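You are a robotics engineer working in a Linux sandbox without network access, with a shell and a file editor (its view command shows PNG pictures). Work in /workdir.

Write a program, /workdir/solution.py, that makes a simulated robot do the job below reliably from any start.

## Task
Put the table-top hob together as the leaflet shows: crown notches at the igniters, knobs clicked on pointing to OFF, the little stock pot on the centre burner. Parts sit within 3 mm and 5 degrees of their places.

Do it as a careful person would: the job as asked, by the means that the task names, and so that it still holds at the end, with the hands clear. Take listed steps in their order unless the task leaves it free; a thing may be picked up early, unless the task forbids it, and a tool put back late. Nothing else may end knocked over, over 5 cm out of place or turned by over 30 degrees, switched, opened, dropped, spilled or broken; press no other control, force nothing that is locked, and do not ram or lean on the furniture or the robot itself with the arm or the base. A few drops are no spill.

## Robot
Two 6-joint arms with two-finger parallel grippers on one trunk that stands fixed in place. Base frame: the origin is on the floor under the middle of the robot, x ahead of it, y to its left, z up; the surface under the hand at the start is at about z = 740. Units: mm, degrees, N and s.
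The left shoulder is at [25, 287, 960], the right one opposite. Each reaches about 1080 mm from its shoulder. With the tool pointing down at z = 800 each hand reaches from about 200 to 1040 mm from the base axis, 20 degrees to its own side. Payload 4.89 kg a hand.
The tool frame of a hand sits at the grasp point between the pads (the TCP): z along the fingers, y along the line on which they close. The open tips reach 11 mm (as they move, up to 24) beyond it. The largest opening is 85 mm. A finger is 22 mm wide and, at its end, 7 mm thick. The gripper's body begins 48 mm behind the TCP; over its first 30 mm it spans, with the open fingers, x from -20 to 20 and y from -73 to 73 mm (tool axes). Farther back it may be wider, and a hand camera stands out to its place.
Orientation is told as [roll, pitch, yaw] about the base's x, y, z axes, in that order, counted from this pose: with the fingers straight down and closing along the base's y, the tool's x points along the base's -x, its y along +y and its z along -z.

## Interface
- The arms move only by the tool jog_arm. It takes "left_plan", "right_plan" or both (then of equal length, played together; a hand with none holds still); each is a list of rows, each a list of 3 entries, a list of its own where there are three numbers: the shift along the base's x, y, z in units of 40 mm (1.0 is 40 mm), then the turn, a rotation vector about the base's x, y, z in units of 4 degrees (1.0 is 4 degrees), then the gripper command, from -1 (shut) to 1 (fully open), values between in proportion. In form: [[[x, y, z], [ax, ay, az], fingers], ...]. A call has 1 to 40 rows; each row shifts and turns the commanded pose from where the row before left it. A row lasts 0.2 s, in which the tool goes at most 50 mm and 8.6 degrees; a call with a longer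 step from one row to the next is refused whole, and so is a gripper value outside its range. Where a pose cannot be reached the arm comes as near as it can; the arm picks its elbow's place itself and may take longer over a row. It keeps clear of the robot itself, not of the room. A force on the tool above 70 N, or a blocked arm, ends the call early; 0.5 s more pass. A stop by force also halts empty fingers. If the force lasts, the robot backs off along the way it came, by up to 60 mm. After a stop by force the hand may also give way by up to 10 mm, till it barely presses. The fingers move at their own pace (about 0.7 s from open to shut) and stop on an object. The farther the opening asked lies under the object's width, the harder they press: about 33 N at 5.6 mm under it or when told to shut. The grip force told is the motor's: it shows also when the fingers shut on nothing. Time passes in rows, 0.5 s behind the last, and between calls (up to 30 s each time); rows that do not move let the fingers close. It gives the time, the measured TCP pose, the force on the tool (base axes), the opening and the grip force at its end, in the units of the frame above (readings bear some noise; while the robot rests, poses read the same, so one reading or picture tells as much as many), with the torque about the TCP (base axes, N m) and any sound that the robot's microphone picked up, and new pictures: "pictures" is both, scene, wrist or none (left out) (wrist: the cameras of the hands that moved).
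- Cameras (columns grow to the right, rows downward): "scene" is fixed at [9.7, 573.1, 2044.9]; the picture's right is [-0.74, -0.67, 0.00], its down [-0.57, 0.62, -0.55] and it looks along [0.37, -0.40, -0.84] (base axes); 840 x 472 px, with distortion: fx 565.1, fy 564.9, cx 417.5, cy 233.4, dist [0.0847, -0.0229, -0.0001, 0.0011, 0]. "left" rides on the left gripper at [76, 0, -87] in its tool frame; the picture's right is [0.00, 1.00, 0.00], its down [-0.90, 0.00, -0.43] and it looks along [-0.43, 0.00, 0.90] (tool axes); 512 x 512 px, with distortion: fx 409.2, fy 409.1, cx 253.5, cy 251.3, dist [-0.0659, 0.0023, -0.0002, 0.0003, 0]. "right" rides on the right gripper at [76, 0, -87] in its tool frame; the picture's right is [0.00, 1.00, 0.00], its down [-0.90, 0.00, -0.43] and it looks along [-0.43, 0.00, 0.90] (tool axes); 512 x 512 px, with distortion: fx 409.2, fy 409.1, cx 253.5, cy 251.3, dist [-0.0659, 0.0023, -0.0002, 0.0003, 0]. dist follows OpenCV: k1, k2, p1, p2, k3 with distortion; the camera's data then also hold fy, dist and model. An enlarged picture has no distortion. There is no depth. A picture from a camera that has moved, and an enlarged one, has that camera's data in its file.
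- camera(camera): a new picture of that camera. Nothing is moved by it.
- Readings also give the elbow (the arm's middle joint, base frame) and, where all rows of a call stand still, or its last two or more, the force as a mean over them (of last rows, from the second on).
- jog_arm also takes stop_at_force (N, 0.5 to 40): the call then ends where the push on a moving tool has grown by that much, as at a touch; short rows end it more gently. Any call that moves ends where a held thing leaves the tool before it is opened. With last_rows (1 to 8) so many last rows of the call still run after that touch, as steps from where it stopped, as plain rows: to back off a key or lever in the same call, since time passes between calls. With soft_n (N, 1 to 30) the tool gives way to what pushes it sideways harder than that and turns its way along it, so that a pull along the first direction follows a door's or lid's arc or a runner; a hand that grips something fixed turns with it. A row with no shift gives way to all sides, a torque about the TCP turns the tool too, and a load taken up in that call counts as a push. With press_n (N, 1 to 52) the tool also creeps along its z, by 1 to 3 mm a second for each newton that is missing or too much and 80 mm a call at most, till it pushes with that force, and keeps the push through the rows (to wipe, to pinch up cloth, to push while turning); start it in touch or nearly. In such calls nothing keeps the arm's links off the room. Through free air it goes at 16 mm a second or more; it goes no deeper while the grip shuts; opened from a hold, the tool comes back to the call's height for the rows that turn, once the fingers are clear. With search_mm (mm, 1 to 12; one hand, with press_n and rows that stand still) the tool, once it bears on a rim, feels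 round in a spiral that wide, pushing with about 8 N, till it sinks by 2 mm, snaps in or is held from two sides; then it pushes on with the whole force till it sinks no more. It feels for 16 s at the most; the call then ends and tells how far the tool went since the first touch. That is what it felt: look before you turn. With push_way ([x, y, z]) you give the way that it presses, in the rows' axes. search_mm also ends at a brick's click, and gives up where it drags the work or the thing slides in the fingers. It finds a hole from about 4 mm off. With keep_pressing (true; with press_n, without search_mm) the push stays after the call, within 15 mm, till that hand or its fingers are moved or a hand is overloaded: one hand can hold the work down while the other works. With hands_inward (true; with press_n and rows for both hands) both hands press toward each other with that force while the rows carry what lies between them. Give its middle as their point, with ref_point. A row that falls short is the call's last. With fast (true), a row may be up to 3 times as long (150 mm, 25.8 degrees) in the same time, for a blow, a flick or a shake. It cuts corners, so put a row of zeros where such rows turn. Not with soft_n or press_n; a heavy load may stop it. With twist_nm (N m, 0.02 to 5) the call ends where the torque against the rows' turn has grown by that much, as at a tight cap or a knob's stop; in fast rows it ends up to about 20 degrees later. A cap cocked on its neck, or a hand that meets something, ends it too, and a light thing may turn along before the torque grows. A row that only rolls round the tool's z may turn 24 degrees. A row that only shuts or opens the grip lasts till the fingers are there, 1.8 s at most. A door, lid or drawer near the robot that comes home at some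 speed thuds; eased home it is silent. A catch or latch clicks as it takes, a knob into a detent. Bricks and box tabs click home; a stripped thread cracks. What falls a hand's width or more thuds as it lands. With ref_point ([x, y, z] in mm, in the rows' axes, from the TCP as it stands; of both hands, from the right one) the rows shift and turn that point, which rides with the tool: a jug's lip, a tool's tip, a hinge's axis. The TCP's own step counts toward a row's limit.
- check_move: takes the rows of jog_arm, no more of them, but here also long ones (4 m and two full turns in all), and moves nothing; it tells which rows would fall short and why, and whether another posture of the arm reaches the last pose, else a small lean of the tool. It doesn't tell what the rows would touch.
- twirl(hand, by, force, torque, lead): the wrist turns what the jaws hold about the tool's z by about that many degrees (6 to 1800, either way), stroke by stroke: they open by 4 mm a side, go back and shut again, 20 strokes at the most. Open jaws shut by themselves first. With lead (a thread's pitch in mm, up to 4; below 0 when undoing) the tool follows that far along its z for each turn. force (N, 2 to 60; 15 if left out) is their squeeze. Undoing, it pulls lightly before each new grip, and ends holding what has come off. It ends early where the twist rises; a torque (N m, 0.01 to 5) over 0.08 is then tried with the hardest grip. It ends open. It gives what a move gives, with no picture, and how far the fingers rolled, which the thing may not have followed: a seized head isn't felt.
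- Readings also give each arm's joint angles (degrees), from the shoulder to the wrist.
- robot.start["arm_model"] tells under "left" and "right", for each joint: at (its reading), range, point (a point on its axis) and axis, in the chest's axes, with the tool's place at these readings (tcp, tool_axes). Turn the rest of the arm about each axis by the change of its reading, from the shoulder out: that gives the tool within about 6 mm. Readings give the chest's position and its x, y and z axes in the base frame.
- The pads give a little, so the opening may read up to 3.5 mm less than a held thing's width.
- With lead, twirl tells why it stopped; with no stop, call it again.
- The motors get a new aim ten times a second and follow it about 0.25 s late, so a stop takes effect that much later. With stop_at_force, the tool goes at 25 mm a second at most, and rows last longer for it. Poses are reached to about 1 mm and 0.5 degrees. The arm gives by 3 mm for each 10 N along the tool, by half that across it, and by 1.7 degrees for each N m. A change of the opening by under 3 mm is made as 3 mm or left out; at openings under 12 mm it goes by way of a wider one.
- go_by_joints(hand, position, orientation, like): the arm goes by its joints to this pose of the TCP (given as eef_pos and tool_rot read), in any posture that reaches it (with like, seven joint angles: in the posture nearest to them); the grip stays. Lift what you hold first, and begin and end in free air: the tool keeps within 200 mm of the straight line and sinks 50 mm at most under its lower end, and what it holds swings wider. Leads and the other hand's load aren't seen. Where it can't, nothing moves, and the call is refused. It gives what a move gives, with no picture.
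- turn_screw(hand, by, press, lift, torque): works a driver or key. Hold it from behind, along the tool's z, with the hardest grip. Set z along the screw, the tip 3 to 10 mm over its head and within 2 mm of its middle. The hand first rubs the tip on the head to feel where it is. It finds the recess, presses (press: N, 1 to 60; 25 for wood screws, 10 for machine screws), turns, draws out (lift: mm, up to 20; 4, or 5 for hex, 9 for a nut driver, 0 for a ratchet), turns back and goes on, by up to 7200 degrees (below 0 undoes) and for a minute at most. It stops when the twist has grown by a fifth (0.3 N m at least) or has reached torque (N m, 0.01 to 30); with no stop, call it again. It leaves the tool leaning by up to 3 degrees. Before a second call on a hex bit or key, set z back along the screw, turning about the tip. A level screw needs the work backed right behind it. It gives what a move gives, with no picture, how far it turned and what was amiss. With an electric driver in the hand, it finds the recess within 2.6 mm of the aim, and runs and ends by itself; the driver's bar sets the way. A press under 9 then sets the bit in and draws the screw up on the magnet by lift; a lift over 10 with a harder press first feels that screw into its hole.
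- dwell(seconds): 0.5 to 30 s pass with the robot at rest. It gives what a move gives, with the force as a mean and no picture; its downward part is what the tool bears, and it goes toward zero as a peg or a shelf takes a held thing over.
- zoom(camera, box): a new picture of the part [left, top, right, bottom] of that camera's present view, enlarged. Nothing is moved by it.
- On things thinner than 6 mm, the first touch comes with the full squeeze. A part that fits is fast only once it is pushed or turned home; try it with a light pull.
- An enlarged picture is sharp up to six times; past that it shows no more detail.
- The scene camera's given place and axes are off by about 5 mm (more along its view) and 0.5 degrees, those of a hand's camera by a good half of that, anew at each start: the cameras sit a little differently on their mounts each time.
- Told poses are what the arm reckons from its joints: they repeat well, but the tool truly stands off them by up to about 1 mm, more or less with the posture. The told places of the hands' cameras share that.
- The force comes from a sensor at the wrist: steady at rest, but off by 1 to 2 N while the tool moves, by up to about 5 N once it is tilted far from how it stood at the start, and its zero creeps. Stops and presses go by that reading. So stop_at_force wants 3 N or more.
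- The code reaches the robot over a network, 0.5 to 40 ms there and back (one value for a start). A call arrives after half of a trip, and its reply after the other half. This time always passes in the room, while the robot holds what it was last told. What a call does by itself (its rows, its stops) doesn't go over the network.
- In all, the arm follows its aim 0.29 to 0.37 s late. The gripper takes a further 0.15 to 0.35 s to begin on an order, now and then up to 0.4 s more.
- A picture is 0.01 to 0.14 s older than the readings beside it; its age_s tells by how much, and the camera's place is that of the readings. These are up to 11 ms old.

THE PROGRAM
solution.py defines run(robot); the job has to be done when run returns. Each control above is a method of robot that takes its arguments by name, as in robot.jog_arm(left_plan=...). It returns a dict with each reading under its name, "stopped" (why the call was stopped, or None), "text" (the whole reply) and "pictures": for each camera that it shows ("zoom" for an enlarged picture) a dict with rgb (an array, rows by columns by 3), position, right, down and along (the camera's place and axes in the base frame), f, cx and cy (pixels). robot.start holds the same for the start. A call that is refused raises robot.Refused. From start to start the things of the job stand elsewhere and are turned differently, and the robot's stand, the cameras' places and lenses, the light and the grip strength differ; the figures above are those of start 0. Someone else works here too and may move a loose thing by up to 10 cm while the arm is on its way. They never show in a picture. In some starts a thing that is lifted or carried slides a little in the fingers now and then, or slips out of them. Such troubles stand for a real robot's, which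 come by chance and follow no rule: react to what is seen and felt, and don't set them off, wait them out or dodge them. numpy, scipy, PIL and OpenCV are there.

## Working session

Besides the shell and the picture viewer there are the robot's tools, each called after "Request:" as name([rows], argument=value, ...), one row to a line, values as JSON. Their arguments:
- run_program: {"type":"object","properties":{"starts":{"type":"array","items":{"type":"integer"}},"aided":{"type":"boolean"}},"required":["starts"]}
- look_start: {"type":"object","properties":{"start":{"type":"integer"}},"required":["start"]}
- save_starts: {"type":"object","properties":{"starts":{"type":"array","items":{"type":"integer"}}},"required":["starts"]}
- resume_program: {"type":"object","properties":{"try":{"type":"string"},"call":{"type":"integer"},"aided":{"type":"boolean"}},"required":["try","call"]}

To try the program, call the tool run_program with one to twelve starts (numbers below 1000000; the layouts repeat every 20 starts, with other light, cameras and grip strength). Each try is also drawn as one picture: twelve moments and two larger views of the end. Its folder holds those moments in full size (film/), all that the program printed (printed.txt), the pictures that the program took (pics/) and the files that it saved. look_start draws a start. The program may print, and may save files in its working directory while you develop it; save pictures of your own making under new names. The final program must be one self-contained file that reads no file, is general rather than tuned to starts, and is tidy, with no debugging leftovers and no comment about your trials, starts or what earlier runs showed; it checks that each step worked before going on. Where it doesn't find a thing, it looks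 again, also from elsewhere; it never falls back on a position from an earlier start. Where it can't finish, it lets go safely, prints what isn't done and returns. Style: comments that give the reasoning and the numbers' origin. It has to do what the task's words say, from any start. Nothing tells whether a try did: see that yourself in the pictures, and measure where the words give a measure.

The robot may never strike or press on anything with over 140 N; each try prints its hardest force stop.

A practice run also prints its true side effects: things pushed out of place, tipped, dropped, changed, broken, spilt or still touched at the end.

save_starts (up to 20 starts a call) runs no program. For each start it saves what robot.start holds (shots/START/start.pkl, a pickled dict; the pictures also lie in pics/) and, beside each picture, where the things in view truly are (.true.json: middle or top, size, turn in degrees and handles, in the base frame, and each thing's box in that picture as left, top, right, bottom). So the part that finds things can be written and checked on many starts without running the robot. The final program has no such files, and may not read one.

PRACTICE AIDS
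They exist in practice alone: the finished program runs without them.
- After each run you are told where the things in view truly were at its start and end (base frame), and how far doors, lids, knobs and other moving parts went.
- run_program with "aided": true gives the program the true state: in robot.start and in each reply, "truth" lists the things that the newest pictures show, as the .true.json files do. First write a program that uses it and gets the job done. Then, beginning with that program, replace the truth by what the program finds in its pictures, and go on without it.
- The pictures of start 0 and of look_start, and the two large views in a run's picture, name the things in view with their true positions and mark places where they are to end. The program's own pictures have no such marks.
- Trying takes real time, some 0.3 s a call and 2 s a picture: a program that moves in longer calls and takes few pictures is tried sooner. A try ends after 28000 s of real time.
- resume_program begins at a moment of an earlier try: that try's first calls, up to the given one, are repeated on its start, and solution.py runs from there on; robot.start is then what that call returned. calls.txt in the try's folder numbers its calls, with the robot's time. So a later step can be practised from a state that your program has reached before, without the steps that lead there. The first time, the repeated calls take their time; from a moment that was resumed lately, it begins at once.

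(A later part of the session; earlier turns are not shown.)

View /workdir/pics/scenes0.png

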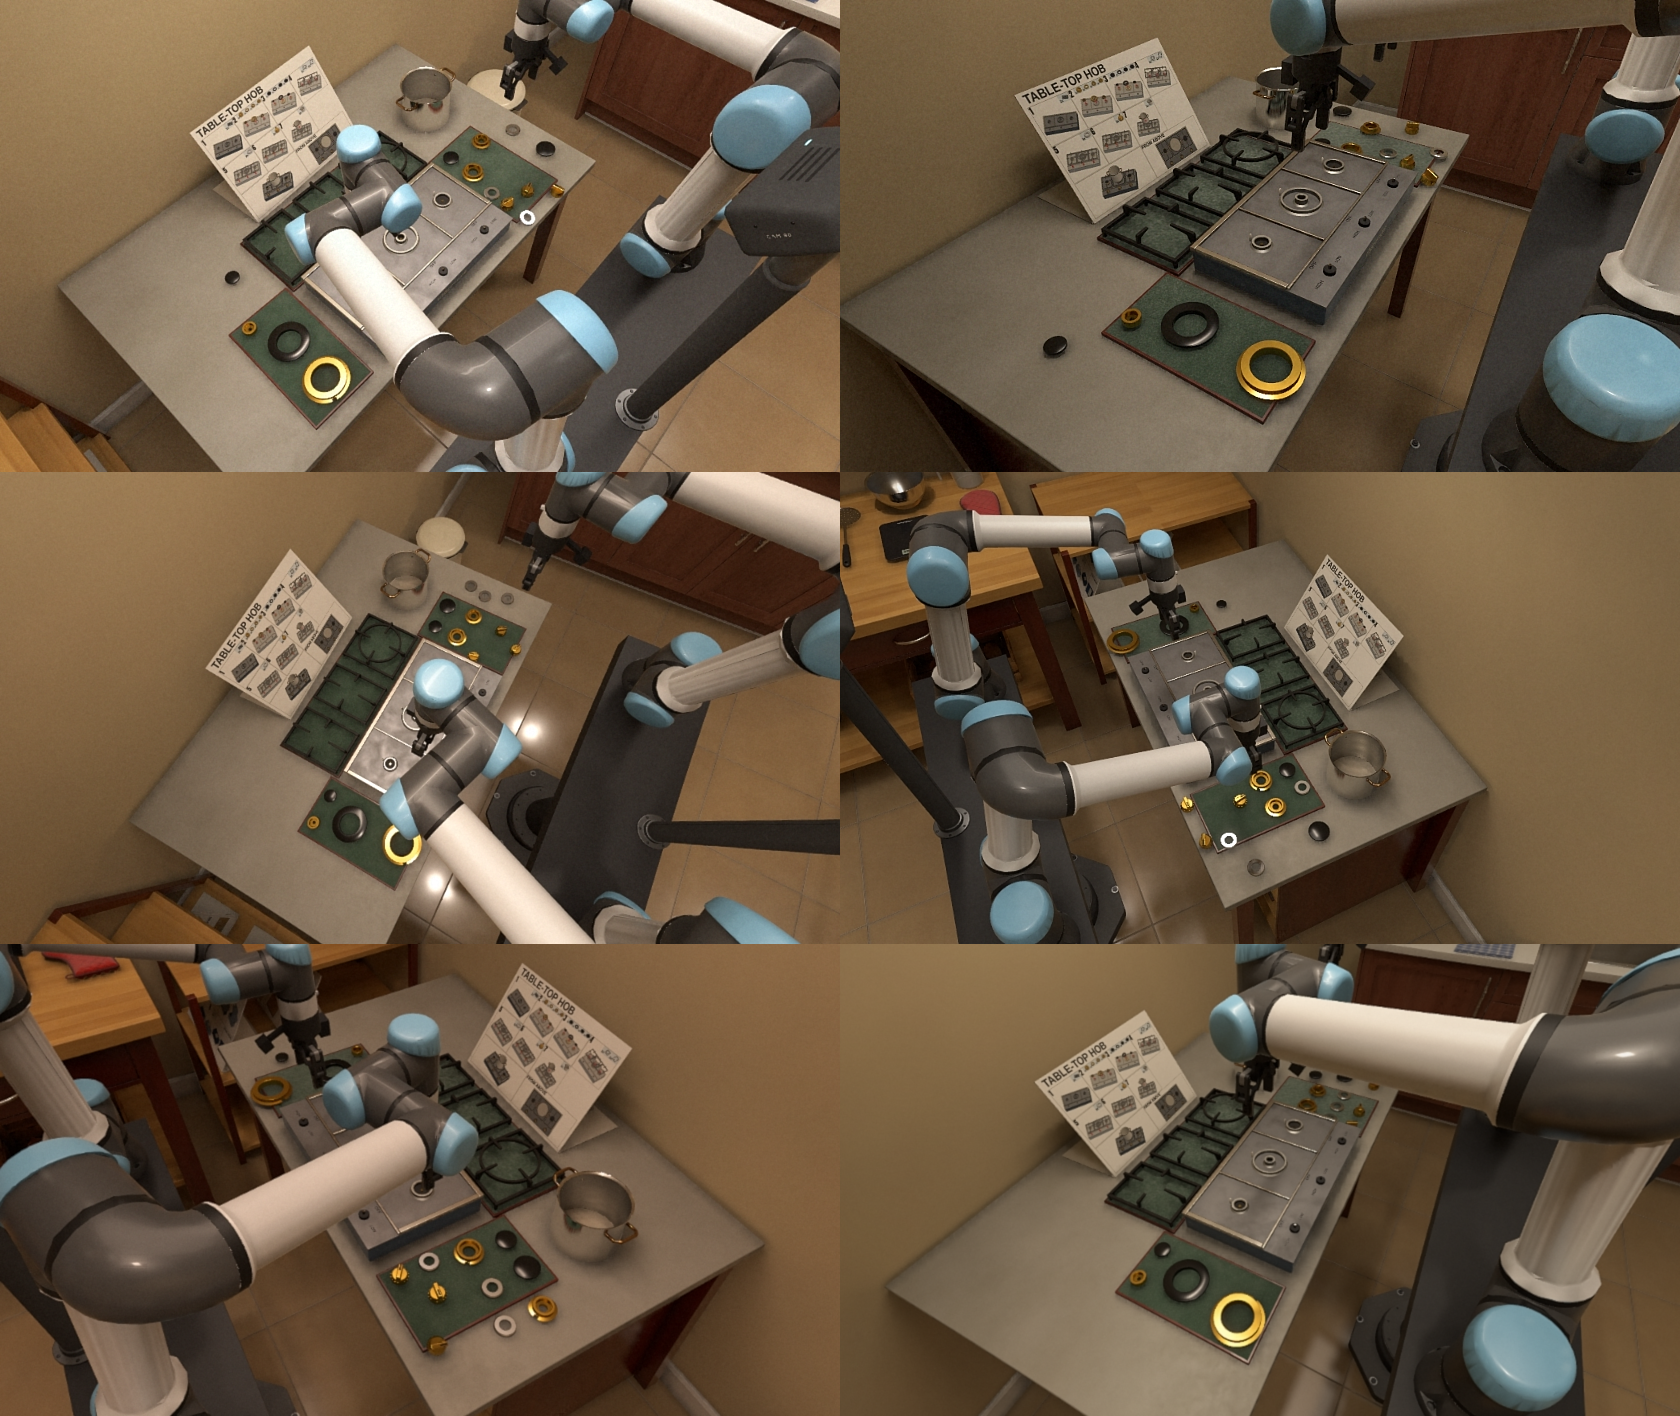

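```bash
cd /workdir; python3 -c "
import json,pickle,numpy as np,cv2,collections
D=collections.defaultdict(list)
for s in range(20):
    t=json.load(open(f'shots/{s}/pics/000_scene.true.json'))
    h=t['things'][0]
    print(s,h['name'],h['centre'],h['yaw'],len(t['things']))
    for th in t['things'][1:]:
        D[th['name']].append((s,int(th['centre'][0]-h['centre'][0]),int(th['centre'][1]-h['centre'][1]),int(th['foot_top_z'][0]),int(th['yaw']),th['tilt']))
for k,v in D.items():
    print(k); print('  ',' '.join(f'{a[0]}:({a[1]},{a[2]},z{a[3]},y{a[4]}'+(f',T{a[5]}' if a[5] else '')+')' for a in v))
"
```

```text
0 table-top hob [555.0, 20.0, 781.0] -90.0 16
1 table-top hob [555.0, 70.0, 781.0] -90.0 16
2 table-top hob [605.0, 20.0, 781.0] -90.0 16
3 table-top hob [655.0, 120.0, 781.0] -90.0 16
4 table-top hob [605.0, 170.0, 781.0] -90.0 16
5 table-top hob [555.0, 70.0, 781.0] -90.0 16
6 table-top hob [705.0, 120.0, 781.0] -90.0 16
7 table-top hob [605.0, -30.0, 781.0] -90.0 16
8 table-top hob [555.0, -30.0, 781.0] -90.0 16
9 table-top hob [605.0, 20.0, 781.0] -90.0 16
10 table-top hob [555.0, 70.0, 781.0] -90.0 16
11 table-top hob [655.0, 170.0, 781.0] -90.0 16
12 table-top hob [655.0, 170.0, 781.0] -90.0 16
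13 table-top hob [505.0, -30.0, 781.0] -90.0 16
14 table-top hob [555.0, 120.0, 781.0] -90.0 16
15 table-top hob [655.0, 70.0, 781.0] -90.0 16
16 table-top hob [555.0, 20.0, 781.0] -90.0 16
17 table-top hob [555.0, 70.0, 781.0] -90.0 16
18 table-top hob [555.0, 20.0, 781.0] -90.0 16
19 table-top hob [655.0, 20.0, 781.0] -90.0 16
small burner crown
   0:(113,-444,z749,y157) 1:(57,-479,z749,y-173) 2:(40,-433,z749,y-103) 3:(55,-427,z749,y-20) 4:(114,-518,z740,y109) 5:(55,-427,z749,y-20) 6:(55,-427,z749,y-20) 7:(53,-450,z749,y-43) 8:(55,-427,z749,y-20) 9:(129,-432,z749,y6) 10:(55,-427,z749,y-20) 11:(39,-429,z749,y72) 12:(55,-427,z749,y-20) 13:(122,-552,z740,y-14) 14:(128,-531,z740,y-87) 15:(55,-427,z749,y-20) 16:(55,-427,z749,y-20) 17:(55,-427,z749,y-20) 18:(17,-452,z749,y178) 19:(55,-427,z749,y-20)
small burner cover
   0:(140,-333,z749,y-90) 1:(140,-333,z749,y-90) 2:(140,-333,z749,y-90) 3:(140,-333,z749,y-90) 4:(143,-346,z749,y11) 5:(102,-528,z740,y-2) 6:(140,-333,z749,y-90) 7:(140,-333,z749,y-90) 8:(140,-333,z749,y-90) 9:(153,-321,z749,y103) 10:(143,-356,z749,y71) 11:(155,-315,z749,y17) 12:(-11,-536,z740,y-125) 13:(-21,-550,z740,y-45) 14:(140,-333,z749,y-90) 15:(-68,-400,z749,y-137) 16:(145,-362,z749,y71) 17:(146,-325,z749,y-4) 18:(109,-560,z740,y107) 19:(162,-521,z740,y-90)
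medium burner crown
   0:(55,-333,z749,y140) 1:(55,-333,z749,y140) 2:(55,-333,z749,y140) 3:(55,-333,z749,y140) 4:(55,-333,z749,y140) 5:(55,-333,z749,y140) 6:(55,-333,z749,y140) 7:(55,-333,z749,y140) 8:(55,-333,z749,y140) 9:(55,-333,z749,y140) 10:(55,-333,z749,y140) 11:(55,-333,z749,y140) 12:(55,-333,z749,y140) 13:(55,-333,z749,y140) 14:(55,-333,z749,y140) 15:(55,-333,z749,y140) 16:(55,-333,z749,y140) 17:(55,-333,z749,y140) 18:(55,-333,z749,y140) 19:(55,-333,z749,y140)
medium burner cover
   0:(-48,-553,z740,y-50) 1:(179,-558,z740,y-15) 2:(140,-427,z749,y-90) 3:(131,-540,z740,y177) 4:(140,-427,z749,y-90) 5:(3,-561,z740,y20) 6:(140,-427,z749,y-90) 7:(146,-458,z749,y-54) 8:(140,-427,z749,y-90) 9:(-105,-563,z740,y171) 10:(41,-558,z740,y-23) 11:(140,-427,z749,y-90) 12:(140,-427,z749,y-90) 13:(140,-427,z749,y-90) 14:(140,-427,z749,y-90) 15:(140,-427,z749,y-90) 16:(149,-448,z749,y-6) 17:(140,-427,z749,y-90) 18:(140,-427,z749,y-90) 19:(140,-427,z749,y-90)
big burner crown
   0:(-76,378,z749,y68) 1:(-110,377,z749,y-176) 2:(-103,344,z749,y38) 3:(-127,372,z749,y-104) 4:(-125,376,z749,y-164) 5:(-85,394,z749,y166) 6:(-78,370,z749,y70) 7:(-123,390,z749,y-165) 8:(-114,345,z749,y-130) 9:(-78,370,z749,y70) 10:(-109,362,z749,y10) 11:(-107,359,z749,y-133) 12:(-78,370,z749,y70) 13:(-93,400,z749,y-119) 14:(-121,353,z749,y163) 15:(-103,380,z749,y-144) 16:(-83,334,z749,y173) 17:(-94,380,z749,y-120) 18:(-101,363,z749,y-69) 19:(-119,348,z749,y-42)
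ring burner cover
   0:(60,374,z749,y-92) 1:(58,370,z749,y-90) 2:(58,370,z749,y-90) 3:(58,370,z749,y-90) 4:(58,370,z749,y-90) 5:(58,370,z749,y-90) 6:(58,370,z749,y-90) 7:(58,370,z749,y-90) 8:(58,370,z749,y-90) 9:(58,370,z749,y-90) 10:(58,370,z749,y-90) 11:(58,370,z749,y-90) 12:(58,370,z749,y-90) 13:(58,370,z749,y-90) 14:(58,370,z749,y-90) 15:(58,370,z749,y-90) 16:(58,370,z749,y-90) 17:(58,370,z749,y-90) 18:(58,370,z749,y-90) 19:(58,370,z749,y-90)
inner burner crown
   0:(155,416,z749,y-92) 1:(152,415,z749,y-90) 2:(152,415,z749,y-90) 3:(152,415,z749,y-90) 4:(152,415,z749,y-90) 5:(152,415,z749,y-90) 6:(152,415,z749,y-90) 7:(152,415,z749,y-90) 8:(152,415,z749,y-90) 9:(152,415,z749,y-90) 10:(152,415,z749,y-90) 11:(152,415,z749,y-90) 12:(152,415,z749,y-90) 13:(152,415,z749,y-90) 14:(152,415,z749,y-90) 15:(152,415,z749,y-90) 16:(152,415,z749,y-90) 17:(152,415,z749,y-90) 18:(152,415,z749,y-90) 19:(152,415,z749,y-90)
inner burner cover
   0:(310,353,z740,y-109) 1:(230,519,z740,y-94) 2:(152,330,z749,y-90) 3:(254,408,z740,y133) 4:(-43,510,z740,y-24) 5:(152,330,z749,y-90) 6:(152,330,z749,y-90) 7:(350,364,z740,y-135) 8:(152,330,z749,y-90) 9:(152,330,z749,y-90) 10:(318,383,z740,y127) 11:(249,379,z740,y135) 12:(152,330,z749,y-90) 13:(272,365,z740,y172) 14:(152,330,z749,y-90) 15:(258,366,z740,y6) 16:(308,411,z740,y-25) 17:(246,373,z740,y121) 18:(244,428,z740,y155) 19:(384,351,z740,y-159)
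side grate
   0:(270,197,z749,y-90) 0:(270,22,z749,y-90) 1:(270,197,z749,y-90) 1:(270,22,z749,y-90) 2:(270,197,z749,y-90) 2:(270,22,z749,y-90) 3:(270,197,z749,y-90) 3:(270,22,z749,y-90) 4:(270,197,z749,y-90) 4:(270,22,z749,y-90) 5:(270,197,z749,y-90) 5:(270,22,z749,y-90) 6:(270,197,z749,y-90) 6:(270,22,z749,y-90) 7:(270,197,z749,y-90) 7:(270,22,z749,y-90) 8:(308,281,z740,y170,T3) 8:(270,22,z749,y-90) 9:(270,197,z749,y-90) 9:(270,22,z749,y-90) 10:(270,197,z749,y-90) 10:(270,22,z749,y-90) 11:(270,197,z749,y-90) 11:(270,22,z749,y-90) 12:(305,358,z740,y12,T3) 12:(270,22,z749,y-90) 13:(270,197,z749,y-90) 13:(270,22,z749,y-90) 14:(270,197,z749,y-90) 14:(270,22,z749,y-90) 15:(270,197,z749,y-90) 15:(270,22,z749,y-90) 16:(270,197,z749,y-90) 16:(270,22,z749,y-90) 17:(270,197,z749,y-90) 17:(270,22,z749,y-90) 18:(323,212,z740,y1,T3) 18:(270,22,z749,y-90) 19:(270,197,z749,y-90) 19:(270,22,z749,y-90)
ringed centre grate
   0:(270,-175,z749,y-90) 1:(270,-175,z749,y-90) 2:(270,-175,z749,y-90) 3:(270,-175,z749,y-90) 4:(270,-175,z749,y-90) 5:(270,-175,z749,y-90) 6:(270,-175,z749,y-90) 7:(270,-175,z749,y-90) 8:(270,-175,z749,y-90) 9:(270,-175,z749,y-90) 10:(285,-177,z749,y0) 11:(270,-175,z749,y-90) 12:(270,-175,z749,y-90) 13:(270,-175,z749,y-90) 14:(285,-179,z749,y-86) 15:(270,-175,z749,y-90) 16:(270,-175,z749,y-90) 17:(270,-175,z749,y-90) 18:(270,-175,z749,y-90) 19:(270,-175,z749,y-90)
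knob bezel
   0:(-32,-311,z749,y-90) 0:(75,-555,z740,y173) 0:(-157,-309,z740,y-7,T15) 1:(-32,-311,z749,y-90) 1:(-32,-380,z749,y-90) 1:(-144,-450,z749,y84) 2:(105,-550,z740,y-89) 2:(41,-534,z740,y177) 2:(-35,-563,z740,y27) 3:(-103,-462,z749,y-84) 3:(152,-402,z749,y-107) 3:(-68,-558,z740,y-94) 4:(-32,-311,z749,y-90) 4:(49,-431,z749,y76) 4:(26,-511,z740,y157) 5:(-32,-311,z749,y-90) 5:(-32,-380,z749,y-90) 5:(-32,-449,z749,y-90) 6:(-48,-544,z740,y-33) 6:(-33,-328,z749,y-15) 6:(-32,-449,z749,y-90) 7:(-32,-311,z749,y-90) 7:(-6,-552,z740,y-10) 7:(-93,-552,z740,y-10) 8:(-100,-451,z749,y-6) 8:(94,-540,z740,y180) 8:(-87,-542,z740,y-87) 9:(-32,-311,z749,y-90) 9:(-5,-524,z740,y-93) 9:(88,-559,z740,y-22) 10:(-32,-311,z749,y-90) 10:(-69,-550,z740,y13) 10:(-32,-449,z749,y-90) 11:(-32,-311,z749,y-90) 11:(-70,-467,z749,y10) 11:(115,-541,z740,y137) 12:(-125,-565,z740,y52) 12:(-22,-413,z749,y-176) 12:(129,-495,z739,y7,T14) 13:(-32,-311,z749,y-90) 13:(-32,-380,z749,y-90) 13:(-109,-550,z740,y-54) 14:(-86,-553,z740,y-44) 14:(38,-557,z740,y-77) 14:(34,-468,z749,y-149) 15:(175,-549,z740,y156) 15:(-119,-531,z740,y27) 15:(103,-556,z740,y90) 16:(-32,-311,z749,y-90) 16:(80,-553,z740,y-45) 16:(-42,-459,z749,y-14) 17:(-35,-303,z749,y-2) 17:(-32,-380,z749,y-90) 17:(139,-541,z740,y17) 18:(-32,-311,z749,y-90) 18:(143,-302,z749,y172) 18:(-16,-534,z740,y-132) 19:(-32,-311,z749,y-90) 19:(144,-341,z749,y-152) 19:(-96,-546,z740,y-112)
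little stock pot
   0:(325,-428,z740,y-93) 1:(323,-431,z740,y-98) 2:(301,-417,z740,y-100) 3:(303,-428,z740,y-76) 4:(310,-410,z740,y-89) 5:(287,-419,z740,y-93) 6:(300,-413,z740,y-90) 7:(320,-423,z740,y-90) 8:(298,-411,z740,y-98) 9:(299,-407,z740,y-91) 10:(301,-435,z740,y-81) 11:(299,-426,z740,y-94) 12:(312,-427,z740,y-97) 13:(286,-436,z740,y-88) 14:(289,-415,z740,y-93) 15:(302,-416,z740,y-88) 16:(324,-419,z740,y-97) 17:(316,-435,z740,y-70) 18:(313,-420,z740,y-100) 19:(317,-433,z740,y-89)
```

```bash
cd /workdir; cat > solution.py <<'EOF'
import numpy as np, cv2, pickle
from scipy.spatial.transform import Rotation as Rot

def run(robot):
    st = robot.start
    cur = {h: np.array(st[h+'_eef_pos'], float) for h in ('left','right')}
    def mv(h, p, rv=(0,0,0), pics='none'):
        d = np.array(p, float) - cur[h]; rv = np.array(rv, float)
        n = int(max(np.ceil(np.linalg.norm(d)/40), np.ceil(np.linalg.norm(rv)/8), 1))
        r = robot.jog_arm(**{h+'_plan': [[list(d/n/40), list(rv/n/4), 1]]*n}, pictures=pics)
        cur[h] = np.array(p, float)
        print(r['text'])
        return r
    mv('right', [500,-450,1100])
    mv('left', [700, 20, 1080])
    r = mv('left', [780, 20, 1050], (0,-45,0), 'both')
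    for box in ([0,0,256,256],[256,0,512,256],[0,256,256,512],[256,256,512,512],[128,128,384,384]):
        z = robot.zoom(camera='left', box=box)
        print(z['text'], {k:(v if k!='rgb' else v.shape) for k,v in z['pictures']['zoom'].items()})
EOF
```

```text
(no output)
```

Request:
run_program(starts=[0])

```text
start 0: the program ran to its end; ended at 5 s after 8 calls; force stops 0; side effects: none; picture: runs/002_start0/film.png
truly, at the start (base frame, mm): table-top hob middle [555.0, 20.0, 781.0], turned -90.0 degrees; small burner crown middle [668.0, -424.0, 758.0], turned 157.0 degrees; small burner cover middle [695.0, -313.0, 755.0], turned -90.0 degrees; medium burner crown middle [610.0, -313.0, 758.0], turned 140.0 degrees; medium burner cover middle [507.0, -533.0, 746.0], turned -50.0 degrees; big burner crown middle [479.0, 398.0, 758.0], turned 68.0 degrees; ring burner cover middle [615.0, 394.0, 755.0], turned -92.0 degrees; inner burner crown middle [710.0, 436.0, 758.0], turned -92.0 degrees; inner burner cover middle [865.0, 373.0, 746.0], turned -109.0 degrees; side grate middle [825.0, 217.0, 771.0], turned -90.0 degrees; ringed centre grate middle [825.0, -155.0, 771.0], turned -90.0 degrees; side grate middle [825.0, 42.0, 771.0], turned -90.0 degrees; knob bezel middle [523.0, -291.0, 753.0], turned -90.0 degrees; knob bezel middle [630.0, -535.0, 744.0], turned 173.0 degrees; knob bezel middle [398.0, -289.0, 750.0], turned -7.0 degrees; little stock pot middle [880.0, -408.0, 803.0], turned -93.0 degrees
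truly, at the end (base frame, mm): table-top hob middle [555.0, 20.0, 781.0], turned -90.0 degrees; small burner crown middle [668.0, -424.0, 758.0], turned 157.0 degrees; small burner cover middle [695.0, -313.0, 755.0], turned -90.0 degrees; medium burner crown middle [610.0, -313.0, 758.0], turned 140.0 degrees; medium burner cover middle [507.0, -533.0, 746.0], turned -50.0 degrees; big burner crown middle [479.0, 398.0, 758.0], turned 68.0 degrees; ring burner cover middle [615.0, 394.0, 755.0], turned -92.0 degrees; inner burner crown middle [710.0, 436.0, 758.0], turned -92.0 degrees; inner burner cover middle [865.0, 373.0, 746.0], turned -109.0 degrees; side grate middle [825.0, 217.0, 771.0], turned -90.0 degrees; ringed centre grate middle [825.0, -155.0, 771.0], turned -90.0 degrees; side grate middle [825.0, 42.0, 771.0], turned -90.0 degrees; knob bezel middle [523.0, -291.0, 753.0], turned -90.0 degrees; knob bezel middle [630.0, -535.0, 744.0], turned 173.0 degrees; knob bezel middle [398.0, -289.0, 750.0], turned -7.0 degrees; little stock pot middle [880.0, -408.0, 803.0], turned -93.0 degrees
-21.7, -9.5, 0.0, 104.9, 95.4, 89.9, -21.7]
right_elbow: [-2.9, -388.2, 1379.2]
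left joints allow a turn about the tool's z of: [190.0, -150.0]
chest position: [0.2, -0.2, 960.1]
chest axes: [[1.0, -0.0001, 0.0], [0.0001, 1.0, 0.0], [0.0, 0.0, 1.0]]
t: 5.0
left_eef_pos: [779.7, 20.8, 1050.6]
left_tool_rot: [0.0, -44.8, -0.2]
left_contact_force: [-1.1, -0.2, 1.8]
left_moment: [0.02, 0.05, 0.07]
left_grip_width: 85.2
left_grip_force: 0.1
left_joint angles: [24.6, 33.3, 0.0, 80.8, 156.2, 107.0, 17.9]
left_elbow: [269.0, 316.1, 1315.0]
right_eef_pos: [500.0, -450.3, 1100.7]
right_tool_rot: [0.1, -0.1, 0.1]
right_contact_force: [-0.6, -0.1, -0.3]
right_moment: [0.03, -0.07, -0.01]
right_grip_width: 85.2
right_grip_force: 0.0
right_joint angles: [-21.7, -9.5, 0.0, 104.9, 95.4, 89.9, -21.7]
right_elbow: [-2.9, -388.2, 1379.2]
left joints allow a turn about the tool's z of: [190.0, -150.0]
chest position: [0.2, -0.2, 960.1]
chest axes: [[1.0, 0.0, 0.0], [0.0, 1.0, 0.0], [0.0, 0.0, 1.0]]
1.89 times; it has an f, cx and cy of its own {'position': array([ 664.1,   21. , 1057.8]), 'right': array([2.7e-03, 1.0e+00, 6.0e-04]), 'down': array([ 0.3368, -0.0014,  0.9416]), 'along': array([ 0.9416, -0.0024, -0.3368]), 'f': 773.8, 'cx': 507.1, 'cy': 502.5, 'age_s': 0.042, 'rgb': (512, 512, 3)}
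1.89 times; it has an f, cx and cy of its own {'position': array([ 664.2,   21. , 1057.7]), 'right': array([2.7e-03, 1.0e+00, 6.0e-04]), 'down': array([ 0.3365, -0.0014,  0.9417]), 'along': array([ 0.9417, -0.0024, -0.3365]), 'f': 773.6, 'cx': -4.9, 'cy': 502.5, 'age_s': 0.049, 'rgb': (512, 512, 3)}
1.88 times; it has an f, cx and cy of its own {'position': array([ 664.2,   21. , 1057.8]), 'right': array([2.6e-03, 1.0e+00, 6.0e-04]), 'down': array([ 0.3362, -0.0014,  0.9418]), 'along': array([ 0.9418, -0.0023, -0.3362]), 'f': 770.3, 'cx': 506.8, 'cy': -9.0, 'age_s': 0.055, 'rgb': (512, 512, 3)}
1.88 times; it has an f, cx and cy of its own {'position': array([ 664.1,   21. , 1057.9]), 'right': array([2.6e-03, 1.0e+00, 6.0e-04]), 'down': array([ 0.336 , -0.0013,  0.9419]), 'along': array([ 0.9419, -0.0023, -0.336 ]), 'f': 770.1, 'cx': -4.6, 'cy': -9.0, 'age_s': 0.028, 'rgb': (512, 512, 3)}
1.97 times; it has an f, cx and cy of its own {'position': array([ 664.1,   21. , 1057.9]), 'right': array([2.6e-03, 1.0e+00, 5.0e-04]), 'down': array([ 0.3358, -0.0013,  0.9419]), 'along': array([ 0.9419, -0.0023, -0.3358]), 'f': 807.3, 'cx': 250.9, 'cy': 246.3, 'age_s': 0.035, 'rgb': (512, 512, 3)}
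```

```bash
cd /workdir; ls -R runs/002_start0 | head -50; cat runs/002_start0/calls.txt; python3 -c "
import cv2,glob,numpy as np
f=sorted(glob.glob('runs/002_start0/pics/*zoom*.png'));print(f)
im=[cv2.imread(x) for x in f]
cv2.imwrite('pics/leaf.png',np.vstack([np.hstack(im[:2]),np.hstack(im[2:4])])[::-1,::-1])
"
```

```text
runs/002_start0:
calls.txt
film
film.png
pics
printed.txt
solution.py

runs/002_start0/film:
00_0s.png
01_0s.png
02_0s.png
03_5s.png
04_5s.png
05_5s.png
06_5s.png
07_5s.png
08_5s.png
09_5s.png
10_5s.png
11_5s.png

runs/002_start0/pics:
000_left.json
000_left.png
000_right.json
000_right.png
000_scene.json
000_scene.png
003_left.json
003_left.png
003_scene.json
003_scene.png
004_zoom.json
004_zoom.png
005_zoom.json
005_zoom.png
006_zoom.json
006_zoom.png
007_zoom.json
007_zoom.png
008_zoom.json
008_zoom.png
1 1.3 s jog_arm
2 3.1 s jog_arm
3 5.0 s jog_arm
4 5.1 s zoom
5 5.1 s zoom
6 5.2 s zoom
7 5.2 s zoom
8 5.2 s zoom
['runs/002_start0/pics/004_zoom.png', 'runs/002_start0/pics/005_zoom.png', 'runs/002_start0/pics/006_zoom.png', 'runs/002_start0/pics/007_zoom.png', 'runs/002_start0/pics/008_zoom.png']
```

View /workdir/pics/leaf.png

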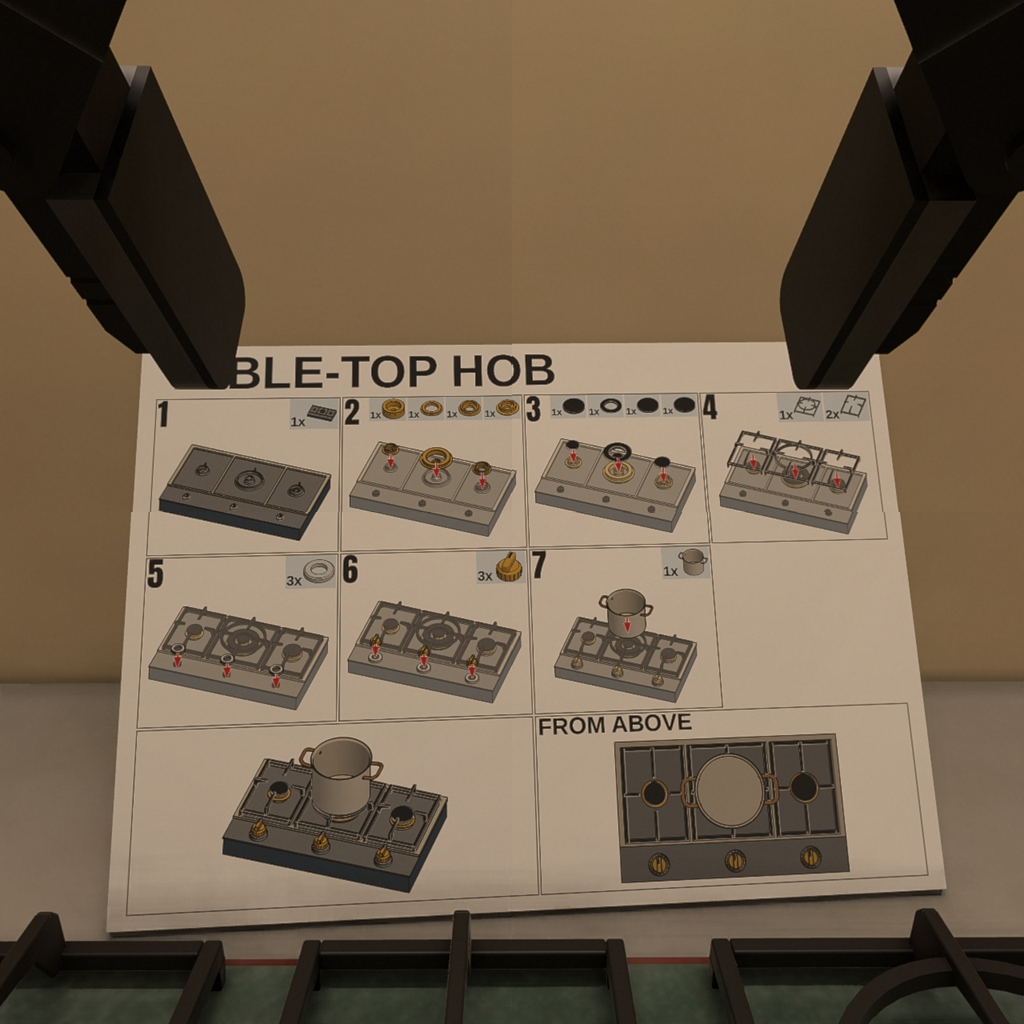

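View /workdir/runs/002_start0/film.png

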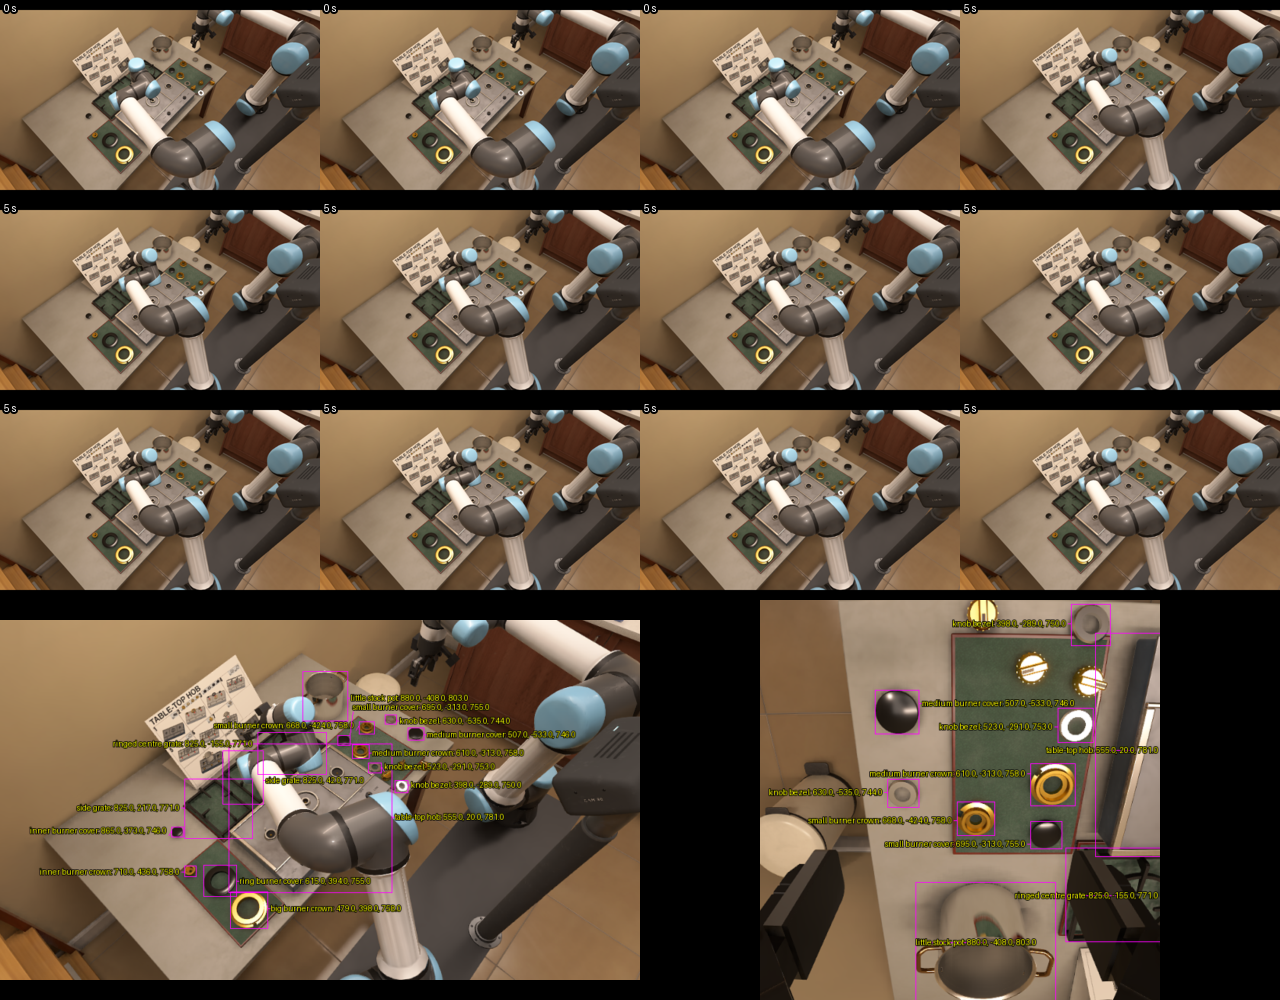

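```bash
cd /workdir; mkdir -p dev; cat > dev/exlib.py <<'EOF'
import numpy as np, cv2, pickle
from scipy.spatial.transform import Rotation as Rot
R0 = np.diag([-1.,1,-1])
def rpy(r,p,y): return Rot.from_euler('xyz',[r,p,y],degrees=True).as_matrix()
class Ex:
    def __init__(s, robot):
        s.r = robot; st = robot.start
        s.p = {h: np.array(st[h+'_eef_pos'], float) for h in ('left','right')}
        s.R = {h: rpy(*st[h+'_tool_rot']) for h in ('left','right')}
        s.g = {h: st[h+'_grip_width']/42.5-1 if st[h+'_grip_width']<84 else 1 for h in ('left','right')}
        s.last = st; s.shots = {}
    def mv(s, h, p=None, e=None, g=None, pics='none', step=40, hold=0, **kw):
        p = s.p[h] if p is None else np.array(p, float)
        R = s.R[h] if e is None else rpy(*e)
        if g is not None: s.g[h] = g/42.5-1
        d = p - s.p[h]; rv = Rot.from_matrix(R @ s.R[h].T).as_rotvec(degrees=True)
        n = int(max(np.ceil(np.linalg.norm(d)/step), np.ceil(np.linalg.norm(rv)/8), 1))
        rows = [[list(d/n/40), list(rv/n/4), s.g[h]]]*n + [[[0,0,0],[0,0,0],s.g[h]]]*hold
        r = s.r.jog_arm(**{h+'_plan': rows}, pictures=pics, **kw)
        s.p[h] = p; s.R[h] = R; s.last = r
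        if r['stopped']:
            s.p[h] = np.array(r[h+'_eef_pos'], float)
        print(h, 't',r['t'],'cmd', np.round(p,1), e, '->', r[h+'_eef_pos'], r[h+'_tool_rot'], 'F', r[h+'_contact_force'], 'M', r[h+'_moment'], 'w', r[h+'_grip_width'], r[h+'_grip_force'], r['stopped'], [l for l in r['text'].split('\n') if not l.startswith(('left','right','chest','t:'))])
        return r
    def zoom(s, h, P, rad, name):
        "zoom at world point P with radius rad (mm)"
        Rt = rpy(*s.last[h+'_tool_rot']) @ R0
        c = np.array(s.last[h+'_eef_pos']) + Rt @ np.array([76,0,-87.])
        A = np.array([[0,1,0],[-.9026,0,-.4306],[-.4306,0,.9026]]) @ Rt.T
        q = A @ (np.array(P,float)-c)
        u, v = 253.5+409*q[0]/q[2], 251.3+409*q[1]/q[2]; w = max(409*rad/q[2], 42)
        box = [int(max(u-w,0)), int(max(v-w,0)), int(min(u+w,512)), int(min(v+w,512))]
        z = s.r.zoom(camera=h, box=box)
        pic = z['pictures']['zoom']; s.shots[name] = dict(pic, tcp=s.last[h+'_eef_pos'], rot=s.last[h+'_tool_rot'], hand=h)
        cv2.imwrite(name+'.png', pic['rgb'][...,::-1])
        return pic
    def look(s, h, P, dist, rad, name, yaw=0, tilt=0, pre=False):
        "camera axis through P; tilt = angle of view from vertical"
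        e = (0, 25.5-tilt, yaw)
        Rt = rpy(*e) @ R0
        ax = Rt @ np.array([-.4306,0,.9026])
        tcp = np.array(P,float) - ax*dist - Rt @ np.array([76,0,-87.])
        s.mv(h, tcp, e, hold=2)
        return s.zoom(h, P, rad, name)
    def save(s):
        pickle.dump(s.shots, open('shots.pkl','wb'))
EOF
cat > dev/e1.py <<'EOF'
def run(robot):
    x = Ex(robot)
    x.mv('right', [500,-450,1100])
    x.mv('left', [700, 20, 1080])
    x.mv('left', [800, 20, 1000], (0,-45,0), hold=2)
    robot.camera(camera='left')
    x.mv('left', [780, 20, 1050], (0,-45,0), hold=2)
    for i,b in enumerate(([245,215,345,315],[150,215,250,315],[60,215,160,315],[245,145,345,245],[345,145,445,245],[150,145,250,245],[75,50,215,190],[280,45,410,175])):
        z = robot.zoom(camera='left', box=b)
        cv2.imwrite(f'leaf{i}.png', z['pictures']['zoom']['rgb'][::-1,::-1,::-1])
    x.mv('left', [555, 20, 1100], (0,0,0))
    H = np.array([555,20,0])
    x.look('left', [555,20,800], 420, 260, 'hob_top', tilt=10)
    for nm,P in (('c',[595,20,805]),('l',[595,185,805]),('kl',[450,185,805]),('kc',[450,20,805])):
        x.look('left', P, 230, 60 if nm=='c' else 35, 'hob_'+nm+'0', tilt=0)
        x.look('left', P, 230, 60 if nm=='c' else 35, 'hob_'+nm+'1', tilt=55)
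    x.mv('left', [450,400,1000],(0,0,0))
    for nm,P,r in (('big',[479,398,758],65),('ring',[615,394,755],60),('inner',[710,436,758],25),('icov',[865,373,746],25)):
        x.look('left', P, 230, r, nm+'0', tilt=0)
        x.look('left', P, 260, r, nm+'1', tilt=55)
    x.mv('left', [450,400,1100],(0,0,0))
    for nm,P,r in (('small',[668,-424,758],36),('med',[610,-313,758],40),('mcov',[507,-533,746],36),('bez',[523,-291,753],28),('knob',[455,-362,760],30)):
        x.look('right', P, 230, r, nm+'0', tilt=0)
        x.look('right', P, 260, r, nm+'1', tilt=55)
    x.save()
EOF
cat dev/exlib.py dev/e1.py > solution.py
cat > dev/mont.py <<'EOF'
import sys,cv2,numpy as np,os
out,cols,size=sys.argv[1],int(sys.argv[2]),int(sys.argv[3])
ims=[]
for f in sys.argv[4:]:
    im=cv2.imread(f); 
    if os.environ.get('FLIP'): im=im[::-1,::-1]
    k=size/max(im.shape[:2]); im=cv2.resize(im,None,fx=k,fy=k,interpolation=cv2.INTER_AREA)
    if os.environ.get('GAMMA'): im=(255*(im/255.)**float(os.environ['GAMMA'])).astype(np.uint8)
    c=np.zeros((size,size,3),np.uint8); c[:im.shape[0],:im.shape[1]]=im[:size,:size]
    cv2.putText(c,os.path.basename(f)[:-4],(3,14),0,0.5,(0,255,255),1); ims.append(c)
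while len(ims)%cols: ims.append(ims[0]*0)
cv2.imwrite(out,np.vstack([np.hstack(ims[i:i+cols]) for i in range(0,len(ims),cols)]))
EOF
```

```text
(no output)
```

Request:
run_program(starts=[0])

```text
start 0: the program ran to its end; ended at 80 s after 70 calls; force stops 0; side effects: none; picture: runs/003_start0/film.png
truly, at the start (base frame, mm): table-top hob middle [555.0, 20.0, 781.0], turned -90.0 degrees; small burner crown middle [668.0, -424.0, 758.0], turned 157.0 degrees; small burner cover middle [695.0, -313.0, 755.0], turned -90.0 degrees; medium burner crown middle [610.0, -313.0, 758.0], turned 140.0 degrees; medium burner cover middle [507.0, -533.0, 746.0], turned -50.0 degrees; big burner crown middle [479.0, 398.0, 758.0], turned 68.0 degrees; ring burner cover middle [615.0, 394.0, 755.0], turned -92.0 degrees; inner burner crown middle [710.0, 436.0, 758.0], turned -92.0 degrees; inner burner cover middle [865.0, 373.0, 746.0], turned -109.0 degrees; side grate middle [825.0, 217.0, 771.0], turned -90.0 degrees; ringed centre grate middle [825.0, -155.0, 771.0], turned -90.0 degrees; side grate middle [825.0, 42.0, 771.0], turned -90.0 degrees; knob bezel middle [523.0, -291.0, 753.0], turned -90.0 degrees; knob bezel middle [630.0, -535.0, 744.0], turned 173.0 degrees; knob bezel middle [398.0, -289.0, 750.0], turned -7.0 degrees; little stock pot middle [880.0, -408.0, 803.0], turned -93.0 degrees
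truly, at the end (base frame, mm): table-top hob middle [555.0, 20.0, 781.0], turned -90.0 degrees; small burner crown middle [668.0, -424.0, 758.0], turned 157.0 degrees; small burner cover middle [695.0, -313.0, 755.0], turned -90.0 degrees; medium burner crown middle [610.0, -313.0, 758.0], turned 140.0 degrees; medium burner cover middle [507.0, -533.0, 746.0], turned -50.0 degrees; ring burner cover middle [615.0, 394.0, 755.0], turned -92.0 degrees; inner burner crown middle [710.0, 436.0, 758.0], turned -92.0 degrees; inner burner cover middle [865.0, 373.0, 746.0], turned -109.0 degrees; side grate middle [825.0, 217.0, 771.0], turned -90.0 degrees; ringed centre grate middle [825.0, -155.0, 771.0], turned -90.0 degrees; side grate middle [825.0, 42.0, 771.0], turned -90.0 degrees; knob bezel middle [523.0, -291.0, 753.0], turned -90.0 degrees; knob bezel middle [630.0, -535.0, 744.0], turned 173.0 degrees; knob bezel middle [398.0, -289.0, 750.0], turned -7.0 degrees; little stock pot middle [880.0, -408.0, 803.0], turned -93.0 degrees; brass control knob middle [465.0, -285.0, 764.0], turned -13.0 degrees
.2 0.0 None []
left t 42.7 cmd [511.  394.  865.8] (0, -29.5, 0) -> [529.9, 393.3, 867.0] [0.1, -21.4, 0.1] F [-0.2, -0.4, 1.4] M [0.08, 0.04, 0.05] w 85.2 0.1 None []
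left t 45.4 cmd [741.1 436.  876.8] (0, 25.5, 0) -> [760.0, 435.7, 877.9] [0.2, 33.5, 0.2] F [0.0, 0.6, -0.6] M [-0.08, 0.05, 0.01] w 85.2 0.1 None []
left t 47.9 cmd [606.  436.  868.8] (0, -29.5, 0) -> [625.3, 435.5, 870.4] [-0.3, -21.6, 0.3] F [-0.2, 0.1, 0.8] M [0.0, 0.02, 0.01] w 85.2 0.0 None []
left t 50.0 cmd [896.1 373.  864.8] (0, 25.5, 0) -> [862.0, 383.6, 866.2] [0.0, 23.4, 0.1] F [0.2, 0.3, -0.7] M [-0.04, 0.09, 0.0] w 85.2 0.0 None []
left t 52.7 cmd [761.  373.  856.8] (0, -29.5, 0) -> [726.8, 383.9, 859.1] [-0.2, -31.8, 0.3] F [-0.3, -0.3, 1.3] M [0.05, 0.06, 0.06] w 85.2 0.1 None []
left t 55.4 cmd [ 450.  400. 1100.] (0, 0, 0) -> [415.8, 410.6, 1102.2] [0.2, -2.6, 0.2] F [0.0, -0.1, -0.1] M [0.02, 0.01, 0.01] w 85.2 0.0 None []
right t 58.0 cmd [ 699.1 -424.   876.8] (0, 25.5, 0) -> [699.2, -424.2, 877.0] [-0.2, 25.6, 0.0] F [1.3, -1.1, -1.5] M [0.19, 0.27, -0.1] w 85.2 0.0 None []
right t 60.6 cmd [ 564.  -424.   868.8] (0, -29.5, 0) -> [563.8, -424.8, 869.3] [-0.1, -29.7, -0.1] F [0.0, 0.3, 0.4] M [-0.04, 0.01, 0.0] w 85.2 0.0 None []
right t 63.1 cmd [ 641.1 -313.   876.8] (0, 25.5, 0) -> [641.5, -313.4, 877.0] [-0.2, 25.6, 0.0] F [0.8, -0.7, 0.2] M [0.12, 0.09, -0.07] w 85.2 0.1 None []
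right t 65.6 cmd [ 506.  -313.   868.8] (0, -29.5, 0) -> [505.8, -313.4, 869.8] [0.0, -29.5, 0.0] F [0.0, 0.4, 0.4] M [-0.06, 0.01, 0.0] w 85.2 0.2 None []
right t 68.1 cmd [ 538.1 -533.   864.8] (0, 25.5, 0) -> [537.9, -533.6, 865.5] [0.0, 25.5, 0.1] F [1.2, -1.0, 0.2] M [0.16, 0.18, -0.1] w 85.2 0.1 None []
right t 70.2 cmd [ 403.  -533.   856.8] (0, -29.5, 0) -> [406.9, -532.9, 858.4] [-0.3, -28.2, 0.2] F [0.3, 0.0, 0.7] M [0.0, 0.07, 0.02] w 85.2 0.2 None []
right t 72.9 cmd [ 554.1 -291.   871.8] (0, 25.5, 0) -> [557.9, -290.9, 873.2] [-0.5, 26.9, -0.1] F [0.9, -1.3, -1.0] M [0.2, 0.19, -0.13] w 85.2 0.0 None []
right t 75.4 cmd [ 419.  -291.   863.8] (0, -29.5, 0) -> [422.9, -291.7, 865.7] [-0.1, -28.1, 0.0] F [-0.3, 0.5, 0.7] M [-0.08, -0.02, -0.02] w 85.2 0.1 None []
right t 78.0 cmd [ 486.1 -362.   878.8] (0, 25.5, 0) -> [490.1, -362.5, 880.3] [-0.1, 26.9, 0.2] F [0.8, -0.4, -0.5] M [0.09, 0.16, -0.07] w 85.2 0.0 None []
right t 80.1 cmd [ 351.  -362.   870.8] (0, -29.5, 0) -> [375.7, -362.3, 873.2] [-0.2, -19.7, 0.1] F [-0.1, 0.4, 0.8] M [-0.06, 0.01, -0.01] w 85.2 0.1 None []
```

```bash
cd /workdir; R=runs/003_start0; cut -c1-260 $R/printed.txt | head -24; python3 dev/mont.py pics/m.png 4 420 $R/leaf?.png; FLIP=1 python3 dev/mont.py pics/m2.png 3 512 $R/hob_*.png
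```

```text
right t 1.3 cmd [ 500. -450. 1100.] None -> [499.9, -450.9, 1100.2] [0.3, -0.1, 0.1] F [-0.8, -0.4, -0.3] M [0.05, -0.1, -0.01] w 85.2 0.1 None []
left t 3.1 cmd [ 700.   20. 1080.] None -> [699.2, 19.4, 1079.9] [0.1, 0.1, 0.0] F [-0.2, 0.3, 0.3] M [-0.06, -0.02, 0.0] w 85.2 0.1 None []
left t 5.4 cmd [ 800.   20. 1000.] (0, -45, 0) -> [799.4, 20.1, 1000.2] [-0.2, -45.0, 0.1] F [-1.1, -0.3, 1.9] M [0.03, 0.08, 0.06] w 85.2 0.0 None []
left t 6.9 cmd [ 780.   20. 1050.] (0, -45, 0) -> [779.7, 19.9, 1050.1] [-0.2, -45.0, 0.1] F [-0.8, -0.1, 1.8] M [0.02, 0.09, 0.04] w 85.2 0.0 None []
left t 9.2 cmd [ 555.   20. 1100.] (0, 0, 0) -> [554.6, 19.5, 1099.9] [0.1, -0.1, -0.1] F [0.1, -0.6, -0.2] M [0.1, 0.03, 0.0] w 85.2 0.0 None []
left t 10.7 cmd [ 532.    20.  1109.5] (0, 15.5, 0) -> [532.0, 20.5, 1109.0] [0.0, 15.5, -0.1] F [0.5, 0.0, -0.5] M [0.0, 0.08, 0.0] w 85.2 0.0 None []
left t 13.0 cmd [626.1  20.  923.8] (0, 25.5, 0) -> [625.7, 20.2, 922.8] [0.0, 25.6, -0.1] F [0.4, 0.4, -0.3] M [-0.05, 0.07, 0.0] w 85.2 0.0 None []
left t 15.5 cmd [515.6  20.  898.6] (0, -29.5, 0) -> [515.4, 20.0, 897.7] [0.1, -29.5, -0.3] F [-0.3, -0.2, 1.3] M [0.04, 0.04, 0.04] w 85.2 0.0 None []
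left t 18.0 cmd [626.1 185.  923.8] (0, 25.5, 0) -> [626.0, 185.7, 923.7] [0.0, 25.5, 0.1] F [0.2, 0.2, -0.6] M [-0.03, 0.05, 0.0] w 85.2 0.0 None []
left t 20.5 cmd [515.6 185.  898.6] (0, -29.5, 0) -> [515.3, 185.7, 897.8] [0.0, -29.4, 0.0] F [-0.4, -0.4, 1.7] M [0.07, 0.06, 0.05] w 85.2 0.2 None []
left t 23.1 cmd [481.1 185.  923.8] (0, 25.5, 0) -> [482.0, 185.2, 923.4] [-0.2, 25.5, 0.0] F [0.2, 0.6, -0.7] M [-0.05, 0.07, 0.01] w 85.2 0.1 None []
left t 25.6 cmd [370.6 185.  898.6] (0, -29.5, 0) -> [370.2, 185.5, 897.7] [-0.1, -29.7, 0.1] F [-0.3, -0.3, 1.4] M [0.05, 0.07, 0.05] w 85.2 0.0 None []
left t 28.2 cmd [481.1  20.  923.8] (0, 25.5, 0) -> [481.1, 19.9, 923.8] [-0.1, 25.5, 0.1] F [0.2, 0.2, -0.6] M [-0.02, 0.06, -0.01] w 85.2 0.1 None []
left t 30.8 cmd [370.6  20.  898.6] (0, -29.5, 0) -> [370.8, 20.6, 897.8] [0.0, -29.4, 0.2] F [-0.3, -0.3, 1.3] M [0.06, 0.05, 0.05] w 85.2 0.1 None []
left t 33.7 cmd [ 450.  400. 1000.] (0, 0, 0) -> [449.3, 399.6, 998.9] [-0.3, 0.0, -0.1] F [0.0, -0.6, 0.1] M [0.08, -0.01, 0.0] w 85.2 0.1 None []
left t 35.5 cmd [510.1 398.  876.8] (0, 25.5, 0) -> [509.6, 398.0, 875.7] [-0.1, 25.5, -0.1] F [0.2, 0.6, -0.5] M [-0.08, 0.05, 0.02] w 85.2 0.1 None []
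left t 37.6 cmd [375.  398.  868.8] (0, -29.5, 0) -> [394.4, 397.1, 869.4] [0.2, -21.8, -0.1] F [-0.1, 0.1, 0.8] M [0.01, 0.03, 0.01] w 85.2 0.1 None []
left t 40.2 cmd [646.1 394.  873.8] (0, 25.5, 0) -> [664.6, 393.4, 874.3] [0.1, 33.6, 0.1] F [0.1, 0.2, -0.6] M [-0.01, 0.05, -0.02] w 85.2 0.0 None []
left t 42.7 cmd [511.  394.  865.8] (0, -29.5, 0) -> [529.9, 393.3, 867.0] [0.1, -21.4, 0.1] F [-0.2, -0.4, 1.4] M [0.08, 0.04, 0.05] w 85.2 0.1 None []
left t 45.4 cmd [741.1 436.  876.8] (0, 25.5, 0) -> [760.0, 435.7, 877.9] [0.2, 33.5, 0.2] F [0.0, 0.6, -0.6] M [-0.08, 0.05, 0.01] w 85.2 0.1 None []
left t 47.9 cmd [606.  436.  868.8] (0, -29.5, 0) -> [625.3, 435.5, 870.4] [-0.3, -21.6, 0.3] F [-0.2, 0.1, 0.8] M [0.0, 0.02, 0.01] w 85.2 0.0 None []
left t 50.0 cmd [896.1 373.  864.8] (0, 25.5, 0) -> [862.0, 383.6, 866.2] [0.0, 23.4, 0.1] F [0.2, 0.3, -0.7] M [-0.04, 0.09, 0.0] w 85.2 0.0 None []
left t 52.7 cmd [761.  373.  856.8] (0, -29.5, 0) -> [726.8, 383.9, 859.1] [-0.2, -31.8, 0.3] F [-0.3, -0.3, 1.3] M [0.05, 0.06, 0.06] w 85.2 0.1 None []
left t 55.4 cmd [ 450.  400. 1100.] (0, 0, 0) -> [415.8, 410.6, 1102.2] [0.2, -2.6, 0.2] F [0.0, -0.1, -0.1] M [0.02, 0.01, 0.01] w 85.2 0.0 None []
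```

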